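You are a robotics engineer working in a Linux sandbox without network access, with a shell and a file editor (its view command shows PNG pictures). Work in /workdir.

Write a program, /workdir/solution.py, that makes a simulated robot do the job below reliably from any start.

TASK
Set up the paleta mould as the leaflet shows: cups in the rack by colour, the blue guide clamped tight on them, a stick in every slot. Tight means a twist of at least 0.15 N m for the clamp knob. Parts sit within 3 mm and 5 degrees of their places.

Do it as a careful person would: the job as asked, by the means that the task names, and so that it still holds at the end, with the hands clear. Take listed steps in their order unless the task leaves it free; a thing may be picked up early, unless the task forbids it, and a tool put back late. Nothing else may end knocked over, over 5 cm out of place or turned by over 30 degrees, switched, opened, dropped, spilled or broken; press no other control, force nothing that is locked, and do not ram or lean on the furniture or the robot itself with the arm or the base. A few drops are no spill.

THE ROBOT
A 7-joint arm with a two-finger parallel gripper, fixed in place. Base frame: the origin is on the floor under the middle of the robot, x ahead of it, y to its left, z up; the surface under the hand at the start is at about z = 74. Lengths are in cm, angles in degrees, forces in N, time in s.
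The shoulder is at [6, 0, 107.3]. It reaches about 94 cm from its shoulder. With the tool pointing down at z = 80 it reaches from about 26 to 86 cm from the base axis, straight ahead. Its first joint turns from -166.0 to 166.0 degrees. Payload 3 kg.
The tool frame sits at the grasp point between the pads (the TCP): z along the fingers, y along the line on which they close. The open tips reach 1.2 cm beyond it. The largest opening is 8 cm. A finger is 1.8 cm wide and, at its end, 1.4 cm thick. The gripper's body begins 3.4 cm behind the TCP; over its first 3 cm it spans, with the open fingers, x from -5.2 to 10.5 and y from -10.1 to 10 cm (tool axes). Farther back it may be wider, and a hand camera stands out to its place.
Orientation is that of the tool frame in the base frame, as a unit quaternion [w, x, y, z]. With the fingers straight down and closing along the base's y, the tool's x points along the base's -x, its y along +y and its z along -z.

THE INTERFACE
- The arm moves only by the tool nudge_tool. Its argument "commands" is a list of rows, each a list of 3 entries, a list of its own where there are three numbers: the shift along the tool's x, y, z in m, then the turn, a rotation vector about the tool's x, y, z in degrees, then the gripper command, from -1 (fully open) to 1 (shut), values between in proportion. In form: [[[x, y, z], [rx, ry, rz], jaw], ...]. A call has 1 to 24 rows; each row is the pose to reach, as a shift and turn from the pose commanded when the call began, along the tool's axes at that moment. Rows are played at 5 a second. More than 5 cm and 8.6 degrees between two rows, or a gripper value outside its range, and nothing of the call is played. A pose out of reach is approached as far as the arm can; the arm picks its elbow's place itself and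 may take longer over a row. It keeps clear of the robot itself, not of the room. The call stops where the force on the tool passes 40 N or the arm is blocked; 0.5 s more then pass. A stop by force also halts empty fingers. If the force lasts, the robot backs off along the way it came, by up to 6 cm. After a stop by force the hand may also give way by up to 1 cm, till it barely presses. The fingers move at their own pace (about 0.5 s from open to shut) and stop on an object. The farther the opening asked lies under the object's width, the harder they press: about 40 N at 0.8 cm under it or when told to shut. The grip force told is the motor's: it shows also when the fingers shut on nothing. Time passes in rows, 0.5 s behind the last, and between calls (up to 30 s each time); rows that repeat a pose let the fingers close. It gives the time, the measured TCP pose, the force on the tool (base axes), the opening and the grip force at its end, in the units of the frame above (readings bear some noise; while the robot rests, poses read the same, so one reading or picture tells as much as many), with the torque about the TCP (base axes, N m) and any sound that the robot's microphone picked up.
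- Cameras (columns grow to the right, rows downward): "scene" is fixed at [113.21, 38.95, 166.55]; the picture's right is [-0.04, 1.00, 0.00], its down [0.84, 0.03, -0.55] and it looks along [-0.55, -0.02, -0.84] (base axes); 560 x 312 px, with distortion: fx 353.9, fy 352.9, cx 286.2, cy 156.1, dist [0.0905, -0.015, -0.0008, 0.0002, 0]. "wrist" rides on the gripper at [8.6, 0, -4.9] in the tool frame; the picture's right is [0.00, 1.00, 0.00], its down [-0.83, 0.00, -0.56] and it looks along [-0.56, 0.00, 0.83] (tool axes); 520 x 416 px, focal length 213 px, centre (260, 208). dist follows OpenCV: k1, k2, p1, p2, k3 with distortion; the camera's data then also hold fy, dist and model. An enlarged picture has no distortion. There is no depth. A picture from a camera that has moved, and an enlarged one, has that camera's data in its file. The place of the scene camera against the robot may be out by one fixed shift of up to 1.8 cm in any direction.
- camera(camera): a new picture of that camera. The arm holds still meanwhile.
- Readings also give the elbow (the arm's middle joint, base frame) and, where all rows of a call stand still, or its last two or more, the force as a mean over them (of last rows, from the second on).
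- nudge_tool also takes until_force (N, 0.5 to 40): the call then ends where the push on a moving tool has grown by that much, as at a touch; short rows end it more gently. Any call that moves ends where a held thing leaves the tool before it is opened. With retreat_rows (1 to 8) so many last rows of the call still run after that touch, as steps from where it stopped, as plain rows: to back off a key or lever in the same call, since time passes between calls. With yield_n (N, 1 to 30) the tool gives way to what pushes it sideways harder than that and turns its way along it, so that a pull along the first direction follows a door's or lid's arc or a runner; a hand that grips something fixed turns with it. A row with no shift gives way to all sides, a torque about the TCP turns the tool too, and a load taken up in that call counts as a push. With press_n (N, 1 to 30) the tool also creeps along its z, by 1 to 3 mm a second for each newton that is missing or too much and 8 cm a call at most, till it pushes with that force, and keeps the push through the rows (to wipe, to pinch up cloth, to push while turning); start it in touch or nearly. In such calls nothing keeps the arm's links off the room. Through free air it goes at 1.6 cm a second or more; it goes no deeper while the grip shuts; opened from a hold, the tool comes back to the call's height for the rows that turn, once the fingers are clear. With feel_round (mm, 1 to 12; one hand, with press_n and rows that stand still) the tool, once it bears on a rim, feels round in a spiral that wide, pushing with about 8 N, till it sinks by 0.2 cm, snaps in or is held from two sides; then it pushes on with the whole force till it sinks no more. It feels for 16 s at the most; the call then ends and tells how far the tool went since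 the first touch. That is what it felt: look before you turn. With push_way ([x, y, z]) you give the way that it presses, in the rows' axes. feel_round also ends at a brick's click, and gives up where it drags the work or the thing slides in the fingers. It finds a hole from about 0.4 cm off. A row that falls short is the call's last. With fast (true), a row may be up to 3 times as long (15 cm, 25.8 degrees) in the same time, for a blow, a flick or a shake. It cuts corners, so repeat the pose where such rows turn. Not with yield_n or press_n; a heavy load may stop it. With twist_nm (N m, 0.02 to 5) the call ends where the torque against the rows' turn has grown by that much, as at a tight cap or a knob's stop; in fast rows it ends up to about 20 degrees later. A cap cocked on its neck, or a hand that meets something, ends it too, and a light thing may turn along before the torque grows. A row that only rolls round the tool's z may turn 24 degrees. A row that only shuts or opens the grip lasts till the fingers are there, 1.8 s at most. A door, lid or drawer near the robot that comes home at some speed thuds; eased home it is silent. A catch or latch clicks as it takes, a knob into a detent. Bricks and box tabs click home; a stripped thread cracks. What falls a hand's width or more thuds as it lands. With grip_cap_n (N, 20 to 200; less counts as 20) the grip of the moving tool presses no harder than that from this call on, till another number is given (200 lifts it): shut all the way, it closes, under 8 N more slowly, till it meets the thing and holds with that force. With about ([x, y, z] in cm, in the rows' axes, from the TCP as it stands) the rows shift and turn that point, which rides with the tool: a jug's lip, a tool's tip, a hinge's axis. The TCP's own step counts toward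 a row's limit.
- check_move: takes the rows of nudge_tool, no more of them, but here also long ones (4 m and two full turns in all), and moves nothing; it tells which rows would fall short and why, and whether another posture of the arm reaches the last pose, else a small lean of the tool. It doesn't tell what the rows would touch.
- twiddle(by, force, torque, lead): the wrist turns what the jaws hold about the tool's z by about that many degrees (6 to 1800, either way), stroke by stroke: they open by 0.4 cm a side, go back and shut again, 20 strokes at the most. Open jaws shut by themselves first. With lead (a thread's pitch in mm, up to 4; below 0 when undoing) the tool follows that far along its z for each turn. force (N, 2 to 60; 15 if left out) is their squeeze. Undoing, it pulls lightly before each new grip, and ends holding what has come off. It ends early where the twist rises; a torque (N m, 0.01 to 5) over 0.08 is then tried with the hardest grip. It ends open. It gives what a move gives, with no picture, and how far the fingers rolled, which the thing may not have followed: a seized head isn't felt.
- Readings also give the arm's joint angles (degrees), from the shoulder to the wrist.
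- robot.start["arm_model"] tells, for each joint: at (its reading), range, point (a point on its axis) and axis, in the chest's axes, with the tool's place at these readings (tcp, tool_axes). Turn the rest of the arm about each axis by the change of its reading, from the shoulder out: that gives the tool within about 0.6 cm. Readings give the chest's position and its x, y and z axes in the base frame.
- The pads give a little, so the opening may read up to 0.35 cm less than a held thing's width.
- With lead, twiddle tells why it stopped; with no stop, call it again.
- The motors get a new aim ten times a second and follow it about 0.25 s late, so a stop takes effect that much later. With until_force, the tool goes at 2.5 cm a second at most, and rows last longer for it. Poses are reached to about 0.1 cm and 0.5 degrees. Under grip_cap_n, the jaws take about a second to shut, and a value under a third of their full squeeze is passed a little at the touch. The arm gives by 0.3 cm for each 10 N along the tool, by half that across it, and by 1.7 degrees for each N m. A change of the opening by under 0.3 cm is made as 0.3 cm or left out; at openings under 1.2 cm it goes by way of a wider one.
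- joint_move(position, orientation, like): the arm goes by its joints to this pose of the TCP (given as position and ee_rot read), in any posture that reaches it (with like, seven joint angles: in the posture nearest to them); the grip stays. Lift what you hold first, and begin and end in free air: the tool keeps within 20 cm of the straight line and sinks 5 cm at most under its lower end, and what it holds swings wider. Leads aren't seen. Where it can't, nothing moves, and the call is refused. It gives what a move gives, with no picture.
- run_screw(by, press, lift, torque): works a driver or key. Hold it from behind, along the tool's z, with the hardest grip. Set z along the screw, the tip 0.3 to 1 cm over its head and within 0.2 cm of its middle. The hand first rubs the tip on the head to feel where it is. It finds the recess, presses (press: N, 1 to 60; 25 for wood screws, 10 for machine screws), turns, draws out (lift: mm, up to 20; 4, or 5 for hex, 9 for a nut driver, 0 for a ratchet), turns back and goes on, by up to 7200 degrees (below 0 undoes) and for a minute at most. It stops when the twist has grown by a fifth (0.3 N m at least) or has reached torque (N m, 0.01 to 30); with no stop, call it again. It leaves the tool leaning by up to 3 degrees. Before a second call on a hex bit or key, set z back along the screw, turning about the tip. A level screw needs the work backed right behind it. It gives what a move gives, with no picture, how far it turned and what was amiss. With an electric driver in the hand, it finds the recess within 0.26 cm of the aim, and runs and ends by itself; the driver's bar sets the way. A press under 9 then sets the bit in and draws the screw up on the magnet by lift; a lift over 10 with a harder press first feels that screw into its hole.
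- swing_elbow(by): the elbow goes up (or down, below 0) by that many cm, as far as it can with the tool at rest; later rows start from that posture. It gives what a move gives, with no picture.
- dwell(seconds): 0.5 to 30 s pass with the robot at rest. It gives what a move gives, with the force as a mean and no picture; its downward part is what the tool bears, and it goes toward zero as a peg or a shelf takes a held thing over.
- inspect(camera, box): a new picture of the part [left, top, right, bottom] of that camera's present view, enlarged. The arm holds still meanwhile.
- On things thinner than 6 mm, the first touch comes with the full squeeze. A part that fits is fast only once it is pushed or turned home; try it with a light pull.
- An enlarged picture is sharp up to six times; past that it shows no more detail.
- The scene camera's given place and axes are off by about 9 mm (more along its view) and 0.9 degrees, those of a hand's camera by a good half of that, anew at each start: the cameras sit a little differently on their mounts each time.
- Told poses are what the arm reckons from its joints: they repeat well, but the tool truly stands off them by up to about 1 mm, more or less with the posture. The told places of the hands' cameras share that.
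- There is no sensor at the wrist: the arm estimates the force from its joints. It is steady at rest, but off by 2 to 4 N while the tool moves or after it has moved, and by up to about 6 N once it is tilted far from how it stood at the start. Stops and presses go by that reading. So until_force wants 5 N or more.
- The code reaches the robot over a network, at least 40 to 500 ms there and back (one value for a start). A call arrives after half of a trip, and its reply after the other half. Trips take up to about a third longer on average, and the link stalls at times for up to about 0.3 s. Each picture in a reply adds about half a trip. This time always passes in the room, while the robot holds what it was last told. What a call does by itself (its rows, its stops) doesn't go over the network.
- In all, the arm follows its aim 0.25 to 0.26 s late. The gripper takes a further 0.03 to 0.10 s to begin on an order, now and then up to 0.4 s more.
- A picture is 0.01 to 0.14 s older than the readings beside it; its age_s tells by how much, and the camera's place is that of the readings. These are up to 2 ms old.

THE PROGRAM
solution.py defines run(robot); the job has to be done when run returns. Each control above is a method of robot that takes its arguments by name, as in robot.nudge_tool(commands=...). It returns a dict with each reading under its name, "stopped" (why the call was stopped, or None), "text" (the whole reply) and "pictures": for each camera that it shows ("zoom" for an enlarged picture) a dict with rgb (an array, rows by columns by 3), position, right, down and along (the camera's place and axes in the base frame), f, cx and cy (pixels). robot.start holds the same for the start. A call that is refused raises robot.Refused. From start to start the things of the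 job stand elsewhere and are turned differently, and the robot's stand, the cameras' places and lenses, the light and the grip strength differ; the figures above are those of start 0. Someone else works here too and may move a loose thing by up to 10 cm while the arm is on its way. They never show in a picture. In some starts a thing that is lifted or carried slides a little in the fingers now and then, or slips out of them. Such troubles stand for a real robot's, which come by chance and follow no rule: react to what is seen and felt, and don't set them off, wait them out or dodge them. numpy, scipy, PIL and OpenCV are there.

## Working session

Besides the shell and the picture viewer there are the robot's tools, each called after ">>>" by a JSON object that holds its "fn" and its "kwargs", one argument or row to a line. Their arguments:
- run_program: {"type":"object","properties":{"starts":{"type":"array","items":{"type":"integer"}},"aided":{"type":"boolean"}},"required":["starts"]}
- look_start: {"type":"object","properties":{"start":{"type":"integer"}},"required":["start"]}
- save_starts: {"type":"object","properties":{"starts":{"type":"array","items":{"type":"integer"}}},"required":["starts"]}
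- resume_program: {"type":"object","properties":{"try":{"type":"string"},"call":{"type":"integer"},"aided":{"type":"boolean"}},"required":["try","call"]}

Start 0 reads:
t: 0.0
position: [46.62, 25.96, 110.79]
ee_rot: [0.0, 0.0, 1.0, 0.0]
force: [0.0, 0.0, 0.0]
wrist_torque: [0.0, 0.0, 0.0]
width: 8.0
grip_force: 0.1
joint angles: [31.7, -12.8, 0.8, 127.3, 0.2, 65.5, 32.5]
elbow: [6.81, 0.72, 139.9]
chest position: [-0.0, 0.01, 107.29]
chest axes: [[1.0, 0.0, 0.0], [0.0, 1.0, 0.0], [0.0, 0.0, 1.0]]
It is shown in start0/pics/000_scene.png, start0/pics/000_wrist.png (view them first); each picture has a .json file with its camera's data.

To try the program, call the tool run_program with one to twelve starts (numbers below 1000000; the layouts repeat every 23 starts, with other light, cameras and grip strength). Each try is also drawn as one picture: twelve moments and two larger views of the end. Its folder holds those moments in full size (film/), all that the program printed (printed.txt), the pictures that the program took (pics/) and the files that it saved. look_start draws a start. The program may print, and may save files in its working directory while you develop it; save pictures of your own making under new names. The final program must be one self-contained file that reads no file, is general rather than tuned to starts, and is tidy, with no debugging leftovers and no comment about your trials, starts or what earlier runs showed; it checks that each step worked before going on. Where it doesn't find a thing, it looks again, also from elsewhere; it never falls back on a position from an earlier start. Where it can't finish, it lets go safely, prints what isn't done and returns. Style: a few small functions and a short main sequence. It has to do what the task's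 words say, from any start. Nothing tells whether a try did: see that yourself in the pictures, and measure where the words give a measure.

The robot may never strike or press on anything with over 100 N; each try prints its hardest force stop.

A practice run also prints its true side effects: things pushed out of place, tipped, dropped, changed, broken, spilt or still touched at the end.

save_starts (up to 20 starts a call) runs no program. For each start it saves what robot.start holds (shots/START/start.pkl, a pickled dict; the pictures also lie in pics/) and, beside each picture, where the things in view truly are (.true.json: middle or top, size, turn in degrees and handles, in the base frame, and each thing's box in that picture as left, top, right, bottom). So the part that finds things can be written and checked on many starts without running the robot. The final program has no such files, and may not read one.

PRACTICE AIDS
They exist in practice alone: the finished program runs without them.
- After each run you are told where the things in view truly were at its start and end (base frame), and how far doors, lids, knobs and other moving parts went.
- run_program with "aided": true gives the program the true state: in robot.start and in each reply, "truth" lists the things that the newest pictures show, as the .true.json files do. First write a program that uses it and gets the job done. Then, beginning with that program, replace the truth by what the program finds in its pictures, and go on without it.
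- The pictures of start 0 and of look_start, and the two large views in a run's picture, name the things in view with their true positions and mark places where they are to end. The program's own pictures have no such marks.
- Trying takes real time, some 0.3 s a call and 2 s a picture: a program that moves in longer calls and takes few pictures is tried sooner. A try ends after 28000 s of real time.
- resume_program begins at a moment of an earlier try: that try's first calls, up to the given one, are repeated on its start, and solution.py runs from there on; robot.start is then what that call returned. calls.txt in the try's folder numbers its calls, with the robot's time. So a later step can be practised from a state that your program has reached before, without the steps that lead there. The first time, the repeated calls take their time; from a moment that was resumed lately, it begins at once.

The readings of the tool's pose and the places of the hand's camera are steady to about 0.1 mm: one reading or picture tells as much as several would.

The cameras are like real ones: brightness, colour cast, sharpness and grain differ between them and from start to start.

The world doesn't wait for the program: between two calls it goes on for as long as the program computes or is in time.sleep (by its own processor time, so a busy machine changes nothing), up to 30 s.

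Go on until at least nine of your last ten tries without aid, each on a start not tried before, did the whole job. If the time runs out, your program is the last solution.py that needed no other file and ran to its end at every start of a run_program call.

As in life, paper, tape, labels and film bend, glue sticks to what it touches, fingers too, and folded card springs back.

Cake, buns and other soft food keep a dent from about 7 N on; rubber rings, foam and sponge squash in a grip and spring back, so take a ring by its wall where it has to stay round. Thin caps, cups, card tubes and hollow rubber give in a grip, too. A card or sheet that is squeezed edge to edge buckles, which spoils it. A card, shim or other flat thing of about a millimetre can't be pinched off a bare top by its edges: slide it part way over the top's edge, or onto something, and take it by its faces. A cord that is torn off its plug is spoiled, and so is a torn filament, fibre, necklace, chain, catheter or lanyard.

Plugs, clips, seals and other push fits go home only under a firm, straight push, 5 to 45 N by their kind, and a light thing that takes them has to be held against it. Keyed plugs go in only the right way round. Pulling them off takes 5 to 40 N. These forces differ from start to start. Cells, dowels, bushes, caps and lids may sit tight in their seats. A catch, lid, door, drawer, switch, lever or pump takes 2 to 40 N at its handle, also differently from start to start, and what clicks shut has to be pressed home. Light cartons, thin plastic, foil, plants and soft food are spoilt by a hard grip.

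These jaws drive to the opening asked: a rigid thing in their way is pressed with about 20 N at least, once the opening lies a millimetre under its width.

```bash
cd /workdir; ls -laR . | head -50; cat start0/pics/*.json; nproc; free -g; python3 -c "import cv2, scipy, numpy, sys; print(cv2.__version__, scipy.__version__, numpy.__version__, sys.version)"; pip list 2>/dev/null
```

```text
.:
total 16
drwxr-xr-x  4 agent agent 4096 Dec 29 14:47 .
drwxr-xr-x 22 root  root  4096 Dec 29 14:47 ..
drwxr-xr-x  2 agent agent 4096 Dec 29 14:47 pics
drwxr-xr-x  3 agent agent 4096 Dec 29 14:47 start0

./pics:
total 8
drwxr-xr-x 2 agent agent 4096 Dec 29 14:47 .
drwxr-xr-x 4 agent agent 4096 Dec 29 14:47 ..

./start0:
total 12
drwxr-xr-x 3 agent agent 4096 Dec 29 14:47 .
drwxr-xr-x 4 agent agent 4096 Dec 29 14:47 ..
drwxr-xr-x 2 agent agent 4096 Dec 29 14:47 pics

./start0/pics:
total 644
drwxr-xr-x 2 agent agent   4096 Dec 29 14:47 .
drwxr-xr-x 3 agent agent   4096 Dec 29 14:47 ..
-rw-r--r-- 1 agent agent    275 Jan  1  1970 000_scene.json
-rw-r--r-- 1 agent agent 286867 Jan  1  1970 000_scene.png
-rw-r--r-- 1 agent agent    194 Jan  1  1970 000_wrist.json
-rw-r--r-- 1 agent agent 350856 Jan  1  1970 000_wrist.png
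{"position": [113.21, 38.95, 166.55], "right": [-0.0409, 0.9992, 0.0], "down": [0.8359, 0.0343, -0.5478], "along": [-0.5474, -0.0224, -0.8366], "f": 353.9, "cx": 286.2, "cy": 156.1, "fy": 352.9, "dist": [0.0905, -0.015, -0.0008, 0.0002, 0], "model": "radial", "age_s": 0.062}{"position": [37.99, 26.03, 115.61], "right": [0.0007, 1.0, -0.0011], "down": [0.8269, 0.0001, 0.5625], "along": [0.5625, -0.0013, -0.8269], "f": 212.8, "cx": 260.0, "cy": 208.0, "age_s": 0.036}2
               total        used        free      shared  buff/cache   available
Mem:               3           0           3           0           0           3
Swap:              0           0           0
4.12.0 1.16.1 2.3.5 3.13.15 (main, Aug  5 2026, 12:25:43) [GCC 15.3.0]
```

View /workdir/start0/pics/000_scene.png

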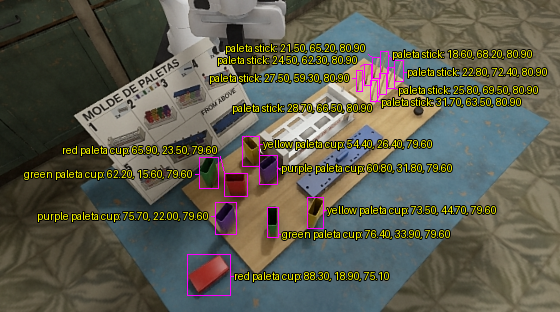

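View /workdir/start0/pics/000_wrist.png

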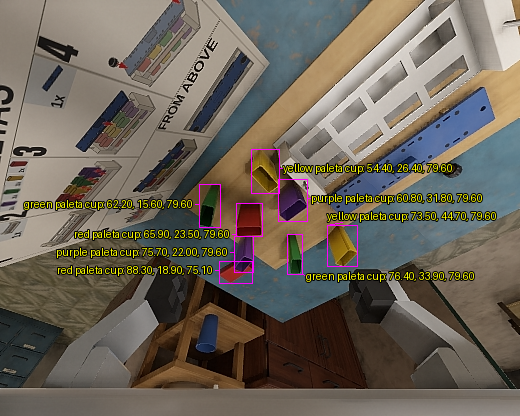

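>>> {"fn": "save_starts", "kwargs": {
  "starts": [0,1,2,3,4,5,6,7,8,9,10,11]
}}

```text
shots/0: start.pkl, pics/000_scene.true.json, pics/000_wrist.true.json
shots/1: start.pkl, pics/000_scene.true.json, pics/000_wrist.true.json
shots/2: start.pkl, pics/000_scene.true.json, pics/000_wrist.true.json
shots/3: start.pkl, pics/000_scene.true.json, pics/000_wrist.true.json
shots/4: start.pkl, pics/000_scene.true.json, pics/000_wrist.true.json
shots/5: start.pkl, pics/000_scene.true.json, pics/000_wrist.true.json
shots/6: start.pkl, pics/000_scene.true.json, pics/000_wrist.true.json
shots/7: start.pkl, pics/000_scene.true.json, pics/000_wrist.true.json
shots/8: start.pkl, pics/000_scene.true.json, pics/000_wrist.true.json
shots/9: start.pkl, pics/000_scene.true.json, pics/000_wrist.true.json
shots/10: start.pkl, pics/000_scene.true.json, pics/000_wrist.true.json
shots/11: start.pkl, pics/000_scene.true.json, pics/000_wrist.true.json
```

>>> {"fn": "look_start", "kwargs": {
  "start": 1
}}

```text
t: 0.0
position: [40.33, 7.68, 110.14]
ee_rot: [0.0, 0.0, 1.0, 0.0]
force: [0.0, 0.0, 0.0]
wrist_torque: [0.0, 0.0, 0.0]
width: 7.99
grip_force: 0.1
joint angles: [11.6, -36.8, 0.9, 148.7, 0.6, 68.1, 12.1]
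elbow: [-6.12, -2.41, 137.52]
chest position: [0.0, 0.01, 107.29]
chest axes: [[1.0, 0.0, 0.0], [0.0, 1.0, 0.0], [0.0, 0.0, 1.0]]
pictures: runs/002_start1/pics/000_scene.png, runs/002_start1/pics/000_wrist.png
```

```bash
cd /workdir; ls -R shots/0 runs; cat shots/0/pics/000_scene.true.json; echo; cat shots/0/pics/000_wrist.true.json; python3 -c "
import pickle
d=pickle.load(open('shots/0/start.pkl','rb'))
for k,v in d.items():
    if k=='pictures':
        for c,p in v.items(): print(c,{a:(b if a!='rgb' else b.shape) for a,b in p.items()})
    else: print(k,v)
"
```

```text
runs:
002_start1

runs/002_start1:
pics

runs/002_start1/pics:
000_scene.json
000_scene.png
000_wrist.json
000_wrist.png

shots/0:
pics
start.pkl

shots/0/pics:
000_scene.json
000_scene.png
000_scene.true.json
000_wrist.json
000_wrist.png
000_wrist.true.json
{"time_s": 0.0, "things": [{"name": "red paleta cup", "centre": [65.9, 23.5, 79.6], "size": [5.1, 2.5, 8.8], "yaw": -87.0, "tilt": 0, "foot_top_z": [75.2, 84.0], "box": [224, 173, 247, 196]}, {"name": "paleta stick", "centre": [31.7, 63.5, 80.9], "size": [1.0, 0.2, 11.4], "yaw": 135.0, "tilt": 2, "foot_top_z": [75.2, 86.6], "box": [370, 80, 377, 101]}, {"name": "red paleta cup", "centre": [88.3, 18.9, 75.1], "size": [5.1, 2.5, 8.8], "yaw": 40.0, "tilt": 88, "foot_top_z": [73.7, 76.5], "box": [187, 254, 230, 295]}, {"name": "paleta stick", "centre": [27.5, 59.3, 80.9], "size": [1.0, 0.2, 11.4], "yaw": 135.0, "tilt": 2, "foot_top_z": [75.2, 86.6], "box": [356, 70, 362, 91]}, {"name": "yellow paleta cup", "centre": [54.4, 26.4, 79.6], "size": [5.1, 2.5, 8.8], "yaw": -139.0, "tilt": 0, "foot_top_z": [75.2, 84.0], "box": [242, 136, 259, 166]}, {"name": "paleta stick", "centre": [28.7, 66.5, 80.9], "size": [1.0, 0.2, 11.4], "yaw": 135.0, "tilt": 2,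 "foot_top_z": [75.2, 86.6], "box": [379, 73, 386, 94]}, {"name": "yellow paleta cup", "centre": [73.5, 44.7, 79.6], "size": [5.1, 2.5, 8.8], "yaw": -25.0, "tilt": 0, "foot_top_z": [75.2, 84.0], "box": [307, 197, 323, 228]}, {"name": "paleta stick", "centre": [24.5, 62.3, 80.9], "size": [1.0, 0.2, 11.4], "yaw": 135.0, "tilt": 2, "foot_top_z": [75.2, 86.6], "box": [364, 64, 371, 85]}, {"name": "green paleta cup", "centre": [76.4, 33.9, 79.6], "size": [5.1, 2.5, 8.8], "yaw": 3.0, "tilt": 0, "foot_top_z": [75.2, 84.0], "box": [267, 207, 278, 237]}, {"name": "paleta stick", "centre": [25.8, 69.5, 80.9], "size": [1.0, 0.2, 11.4], "yaw": 135.0, "tilt": 2, "foot_top_z": [75.2, 86.6], "box": [387, 67, 394, 88]}, {"name": "green paleta cup", "centre": [62.2, 15.6, 79.6], "size": [5.1, 2.5, 8.8], "yaw": -15.0, "tilt": 0, "foot_top_z": [75.2, 84.0], "box": [199, 157, 218, 188]}, {"name": "paleta stick", "centre": [21.5, 65.2, 80.9], "size": [1.0, 0.2, 11.4], "yaw": 135.0, "tilt": 2, "foot_top_z": [75.2, 86.6], "box": [372, 57, 380, 78]}, {"name": "purple paleta cup", "centre": [60.8, 31.8, 79.6], "size": [5.1, 2.5, 8.8], "yaw": 135.0, "tilt": 0, "foot_top_z": [75.2, 84.0], "box": [259, 155, 277, 184]}, {"name": "paleta stick", "centre": [22.8, 72.4, 80.9], "size": [1.0, 0.2, 11.4], "yaw": 135.0, "tilt": 2, "foot_top_z": [75.2, 86.6], "box": [394, 60, 403, 81]}, {"name": "purple paleta cup", "centre": [75.7, 22.0, 79.6], "size": [5.1, 2.5, 8.8], "yaw": 150.0, "tilt": 0, "foot_top_z": [75.2, 84.0], "box": [215, 202, 236, 234]}, {"name": "paleta stick", "centre": [18.6, 68.2, 80.9], "size": [1.0, 0.2, 11.4], "yaw": 135.0, "tilt": 2, "foot_top_z": [75.2, 86.6], "box": [380, 51, 388, 73]}]}
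{"time_s": 0.0, "things": [{"name": "red paleta cup", "centre": [65.9, 23.5, 79.6], "size": [5.1, 2.5, 8.8], "yaw": -87.0, "tilt": 0, "foot_top_z": [75.2, 84.0], "box": [236, 203, 262, 236]}, {"name": "paleta stick", "centre": [31.7, 63.5, 80.9], "size": [1.0, 0.2, 11.4], "yaw": 135.0, "tilt": 2, "foot_top_z": [75.2, 86.6]}, {"name": "red paleta cup", "centre": [88.3, 18.9, 75.1], "size": [5.1, 2.5, 8.8], "yaw": 40.0, "tilt": 88, "foot_top_z": [73.7, 76.5], "box": [219, 261, 252, 283]}, {"name": "paleta stick", "centre": [27.5, 59.3, 80.9], "size": [1.0, 0.2, 11.4], "yaw": 135.0, "tilt": 2, "foot_top_z": [75.2, 86.6]}, {"name": "yellow paleta cup", "centre": [54.4, 26.4, 79.6], "size": [5.1, 2.5, 8.8], "yaw": -139.0, "tilt": 0, "foot_top_z": [75.2, 84.0], "box": [251, 149, 279, 193]}, {"name": "paleta stick", "centre": [28.7, 66.5, 80.9], "size": [1.0, 0.2, 11.4], "yaw": 135.0, "tilt": 2, "foot_top_z": [75.2, 86.6]}, {"name": "yellow paleta cup", "centre": [73.5, 44.7, 79.6], "size": [5.1, 2.5, 8.8], "yaw": -25.0, "tilt": 0, "foot_top_z": [75.2, 84.0], "box": [327, 225, 357, 266]}, {"name": "paleta stick", "centre": [24.5, 62.3, 80.9], "size": [1.0, 0.2, 11.4], "yaw": 135.0, "tilt": 2, "foot_top_z": [75.2, 86.6]}, {"name": "green paleta cup", "centre": [76.4, 33.9, 79.6], "size": [5.1, 2.5, 8.8], "yaw": 3.0, "tilt": 0, "foot_top_z": [75.2, 84.0], "box": [287, 234, 302, 274]}, {"name": "paleta stick", "centre": [25.8, 69.5, 80.9], "size": [1.0, 0.2, 11.4], "yaw": 135.0, "tilt": 2, "foot_top_z": [75.2, 86.6]}, {"name": "green paleta cup", "centre": [62.2, 15.6, 79.6], "size": [5.1, 2.5, 8.8], "yaw": -15.0, "tilt": 0, "foot_top_z": [75.2, 84.0], "box": [199, 184, 220, 227]}, {"name": "paleta stick", "centre": [21.5, 65.2, 80.9], "size": [1.0, 0.2, 11.4], "yaw": 135.0, "tilt":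 2, "foot_top_z": [75.2, 86.6]}, {"name": "purple paleta cup", "centre": [60.8, 31.8, 79.6], "size": [5.1, 2.5, 8.8], "yaw": 135.0, "tilt": 0, "foot_top_z": [75.2, 84.0], "box": [278, 179, 307, 221]}, {"name": "paleta stick", "centre": [22.8, 72.4, 80.9], "size": [1.0, 0.2, 11.4], "yaw": 135.0, "tilt": 2, "foot_top_z": [75.2, 86.6]}, {"name": "purple paleta cup", "centre": [75.7, 22.0, 79.6], "size": [5.1, 2.5, 8.8], "yaw": 150.0, "tilt": 0, "foot_top_z": [75.2, 84.0], "box": [234, 236, 253, 272]}, {"name": "paleta stick", "centre": [18.6, 68.2, 80.9], "size": [1.0, 0.2, 11.4], "yaw": 135.0, "tilt": 2, "foot_top_z": [75.2, 86.6]}]}stopped None
text t: 0.0
position: [46.62, 25.96, 110.79]
ee_rot: [0.0, 0.0, 1.0, 0.0]
force: [0.0, 0.0, 0.0]
wrist_torque: [0.0, 0.0, 0.0]
width: 8.0
grip_force: 0.1
joint angles: [31.7, -12.8, 0.8, 127.3, 0.2, 65.5, 32.5]
elbow: [6.81, 0.72, 139.9]
chest position: [-0.0, 0.01, 107.29]
chest axes: [[1.0, 0.0, 0.0], [0.0, 1.0, 0.0], [0.0, 0.0, 1.0]]
t 0.0
position [46.62, 25.96, 110.79]
ee_rot [0.0, 0.0, 1.0, 0.0]
force [0.0, 0.0, 0.0]
wrist_torque [0.0, 0.0, 0.0]
width 8.0
grip_force 0.1
joint angles [31.7, -12.8, 0.8, 127.3, 0.2, 65.5, 32.5]
elbow [6.81, 0.72, 139.9]
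chest position [-0.0, 0.01, 107.29]
chest axes [[1.0, 0.0, 0.0], [0.0, 1.0, 0.0], [0.0, 0.0, 1.0]]
scene {'position': array([113.21,  38.95, 166.55]), 'right': array([-0.0409,  0.9992,  0.    ]), 'down': array([ 0.8359,  0.0343, -0.5478]), 'along': array([-0.5474, -0.0224, -0.8366]), 'f': 353.9, 'cx': 286.2, 'cy': 156.1, 'fy': 352.9, 'dist': array([ 0.0905, -0.015 , -0.0008,  0.0002,  0.    ]), 'model': 'radial', 'age_s': 0.062, 'rgb': (312, 560, 3)}
wrist {'position': array([ 37.99,  26.03, 115.61]), 'right': array([ 7.0e-04,  1.0e+00, -1.1e-03]), 'down': array([8.269e-01, 1.000e-04, 5.625e-01]), 'along': array([ 0.5625, -0.0013, -0.8269]), 'f': 212.8, 'cx': 260.0, 'cy': 208.0, 'age_s': 0.036, 'rgb': (416, 520, 3)}
arm_model {'at': [31.7, -12.77, 0.84, 127.31, 0.2, 65.49, 32.45], 'range': [[-164.0, 164.0], [-99.0, 99.0], [-164.0, 164.0], [6.0, 174.0], [-164.0, 164.0], [-33.0, 179.0], [-209.0, 119.0]], 'point': [[6.0, 0.0, 0.0], [6.0, 0.0, 0.0], [0.06, -3.67, 30.82], [6.84, 0.66, 32.64], [39.2, 21.26, 24.2], [39.2, 21.26, 24.2], [46.62, 25.98, 13.5]], 'axis': [[0.0, 0.0, 1.0], [-0.5255, 0.8508, 0.0], [-0.1881, -0.1161, 0.9753], [-0.5376, 0.8432, -0.0033], [0.7678, 0.4879, -0.4153], [-0.5364, 0.844, 0.0], [-0.0003, -0.0003, -1.0]], 'slides': [False, False, False, False, False, False, False], 'tcp': [46.62, 25.97, 3.5], 'tool_axes': [[-1.0, 0.0002, 0.0003], [0.0002, 1.0, -0.0003], [-0.0003, -0.0003, -1.0]]}
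```

>>> {"fn": "save_starts", "kwargs": {
  "starts": [12,13,14,15,16,17,18,19,20,21,22]
}}

```text
shots/12: start.pkl, pics/000_scene.true.json, pics/000_wrist.true.json
shots/13: start.pkl, pics/000_scene.true.json, pics/000_wrist.true.json
shots/14: start.pkl, pics/000_scene.true.json, pics/000_wrist.true.json
shots/15: start.pkl, pics/000_scene.true.json, pics/000_wrist.true.json
shots/16: start.pkl, pics/000_scene.true.json, pics/000_wrist.true.json
shots/17: start.pkl, pics/000_scene.true.json, pics/000_wrist.true.json
shots/18: start.pkl, pics/000_scene.true.json, pics/000_wrist.true.json
shots/19: start.pkl, pics/000_scene.true.json, pics/000_wrist.true.json
shots/20: start.pkl, pics/000_scene.true.json, pics/000_wrist.true.json
shots/21: start.pkl, pics/000_scene.true.json, pics/000_wrist.true.json
shots/22: start.pkl, pics/000_scene.true.json, pics/000_wrist.true.json
```

```bash
cd /workdir; mkdir -p dev v; cat > dev/mont.py <<'E'
import pickle, numpy as np, cv2, sys
def load(s): return pickle.load(open(f'/workdir/shots/{s}/start.pkl','rb'))
for name,rng in (('a',range(0,6)),('b',range(6,12)),('c',range(12,18)),('d',range(18,23))):
    ims=[]
    for s in rng:
        im=load(s)['pictures']['scene']['rgb'].copy()
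        im=cv2.resize(im,None,fx=1.6,fy=1.6,interpolation=cv2.INTER_CUBIC)
        cv2.putText(im,str(s),(5,25),0,1,(255,255,0),2)
        ims.append(im)
    while len(ims)<6: ims.append(np.zeros_like(ims[0]))
    m=np.vstack([np.hstack(ims[i:i+2]) for i in (0,2,4)])
    cv2.imwrite(f'/workdir/v/scene_{name}.png',m[...,::-1])
for s in range(23):
    d=load(s); print(s,d['position'],d['ee_rot'],d['pictures']['scene']['position'],d['pictures']['scene']['along'],d['pictures']['scene']['rgb'].shape,d['pictures']['scene']['f'],d['pictures']['wrist']['f'],d['chest position'],d['pictures']['wrist']['position']-np.array(d['position']))
E
python3 dev/mont.py
```

```text
0 [46.62, 25.96, 110.79] [0.0, 0.0, 1.0, 0.0] [113.21  38.95 166.55] [-0.5474 -0.0224 -0.8366] (312, 560, 3) 353.9 212.8 [-0.0, 0.01, 107.29] [-8.63  0.07  4.82]
1 [40.33, 7.68, 110.14] [0.0, 0.0, 1.0, 0.0] [132.26  57.96 192.42] [-0.4876 -0.4506 -0.7478] (312, 560, 3) 412.5 212.8 [0.0, 0.01, 107.29] [-8.63 -0.07  4.79]
2 [47.98, 20.94, 110.35] [0.0, 0.0, 1.0, 0.0] [128.17  10.86 149.81] [-0.6987  0.1984 -0.6873] (312, 560, 3) 328.6 212.8 [-0.0, -0.01, 107.31] [-8.52  0.    4.8 ]
3 [52.56, -2.42, 103.0] [0.0, 0.0, 1.0, 0.0] [143.74  16.23 188.25] [-0.6278  0.1134 -0.77  ] (312, 560, 3) 412.5 212.8 [-0.01, -0.01, 107.29] [-8.56  0.06  4.83]
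4 [44.76, -18.78, 107.93] [0.0, 0.0, 1.0, 0.0] [115.34 -68.16 160.04] [-0.5341  0.448  -0.717 ] (312, 560, 3) 412.5 212.8 [-0.0, 0.01, 107.29] [-8.6   0.04  4.8 ]
5 [36.18, 12.04, 111.39] [-0.002, 0.0, 1.0, 0.0] [111.75 -40.16 168.52] [-0.505   0.3559 -0.7863] (312, 560, 3) 333.0 212.8 [-0.01, 0.0, 107.29] [-8.54  0.05  4.82]
6 [50.33, -11.86, 102.11] [-0.001, 0.0, 1.0, 0.0] [108.79 -48.6  162.46] [-0.5206  0.3919 -0.7586] (312, 560, 3) 412.5 212.8 [0.01, 0.01, 107.29] [-8.56 -0.08  4.83]
7 [44.12, 7.38, 109.47] [0.0, 0.0, 1.0, 0.0] [122.5  -70.26 141.58] [-0.6502  0.5311 -0.5433] (312, 560, 3) 412.5 212.8 [-0.0, 0.01, 107.29] [-8.67 -0.04  4.8 ]
8 [43.68, 0.8, 103.34] [-0.001, 0.002, 1.0, 0.001] [127.31  41.01 145.87] [-0.7745 -0.0401 -0.6314] (312, 560, 3) 403.3 212.8 [-0.01, 0.01, 107.3] [-8.64  0.09  4.84]
9 [22.27, 42.81, 110.55] [0.0, 0.001, 1.0, 0.0] [105.95  20.56 164.26] [-0.5691  0.242  -0.7858] (312, 560, 3) 342.6 212.8 [-0.01, -0.0, 107.28] [-8.9   0.07  4.6 ]
10 [22.64, 36.71, 104.47] [-0.001, 0.001, 1.0, 0.0] [ 80.69  95.11 145.76] [-0.7043 -0.3195 -0.6339] (312, 560, 3) 366.6 212.8 [-0.01, 0.0, 107.29] [-8.66  0.02  4.8 ]
11 [40.1, 10.72, 111.94] [-0.001, -0.001, 1.0, 0.0] [111.66  23.34 158.53] [-0.6262  0.1029 -0.7728] (312, 560, 3) 385.0 212.8 [-0.01, 0.0, 107.29] [-8.57 -0.09  4.81]
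12 [40.26, 8.05, 107.53] [0.0, 0.0, 1.0, 0.0] [ 92.6   61.52 157.57] [-0.2091 -0.5961 -0.7752] (312, 560, 3) 320.0 212.8 [0.01, -0.01, 107.3] [-8.64 -0.07  4.78]
13 [16.36, 46.54, 112.54] [0.0, 0.0, 1.0, 0.0] [ 44.65 113.19 156.84] [ 0.0928 -0.6722 -0.7345] (312, 560, 3) 361.3 212.8 [0.0, -0.01, 107.31] [-8.57 -0.04  4.83]
14 [-3.91, 40.84, 106.43] [0.0, 0.0, 1.0, 0.0] [ 89.59  90.03 143.23] [-0.7338 -0.26   -0.6276] (312, 560, 3) 322.9 212.8 [0.0, -0.0, 107.28] [-8.65 -0.03  4.82]
15 [-16.84, 37.44, 110.79] [0.0, -0.001, 1.0, 0.0] [-57.74 105.98 143.38] [ 0.6768 -0.433  -0.5953] (312, 560, 3) 394.3 212.8 [0.01, 0.0, 107.27] [-8.69  0.03  4.8 ]
16 [37.16, -6.65, 109.53] [0.0, -0.001, 1.0, 0.001] [132.71  29.91 137.27] [-0.8253  0.0165 -0.5645] (312, 560, 3) 357.7 212.8 [-0.0, 0.02, 107.3] [-8.58  0.03  4.84]
17 [42.55, 23.24, 106.13] [0.0, 0.0, 1.0, 0.0] [ 78.67 109.36 137.94] [-0.5925 -0.5879 -0.5508] (312, 560, 3) 390.3 212.8 [-0.01, 0.02, 107.29] [-8.6  -0.04  4.79]
18 [36.9, 23.85, 108.6] [0.001, -0.001, 1.0, 0.0] [118.19   8.6  161.01] [-0.5582  0.2249 -0.7986] (312, 560, 3) 335.9 212.8 [0.0, -0.01, 107.29] [-8.66  0.04  4.8 ]
19 [37.56, -27.03, 108.06] [0.0, 0.0, 1.0, 0.0] [100.04 -72.84 154.92] [-0.4443  0.5424 -0.713 ] (312, 560, 3) 410.6 212.8 [-0.0, 0.01, 107.3] [-8.57 -0.08  4.79]
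20 [39.32, 25.3, 105.83] [-0.001, -0.001, 1.0, 0.0] [116.67  12.62 165.48] [-0.5712  0.1787 -0.8011] (312, 560, 3) 412.5 212.8 [-0.01, 0.01, 107.3] [-8.58 -0.08  4.82]
21 [40.99, 25.9, 107.4] [0.0, 0.002, 1.0, 0.0] [113.96  46.7  169.75] [-0.5561 -0.1047 -0.8245] (312, 560, 3) 412.5 212.8 [-0.01, 0.01, 107.29] [-8.64 -0.02  4.81]
22 [36.89, -29.22, 110.91] [0.0, 0.0, 1.0, 0.001] [103.19  32.9  165.99] [-0.332  -0.4957 -0.8025] (312, 560, 3) 311.8 212.8 [0.01, -0.0, 107.31] [-8.54 -0.01  4.83]
```

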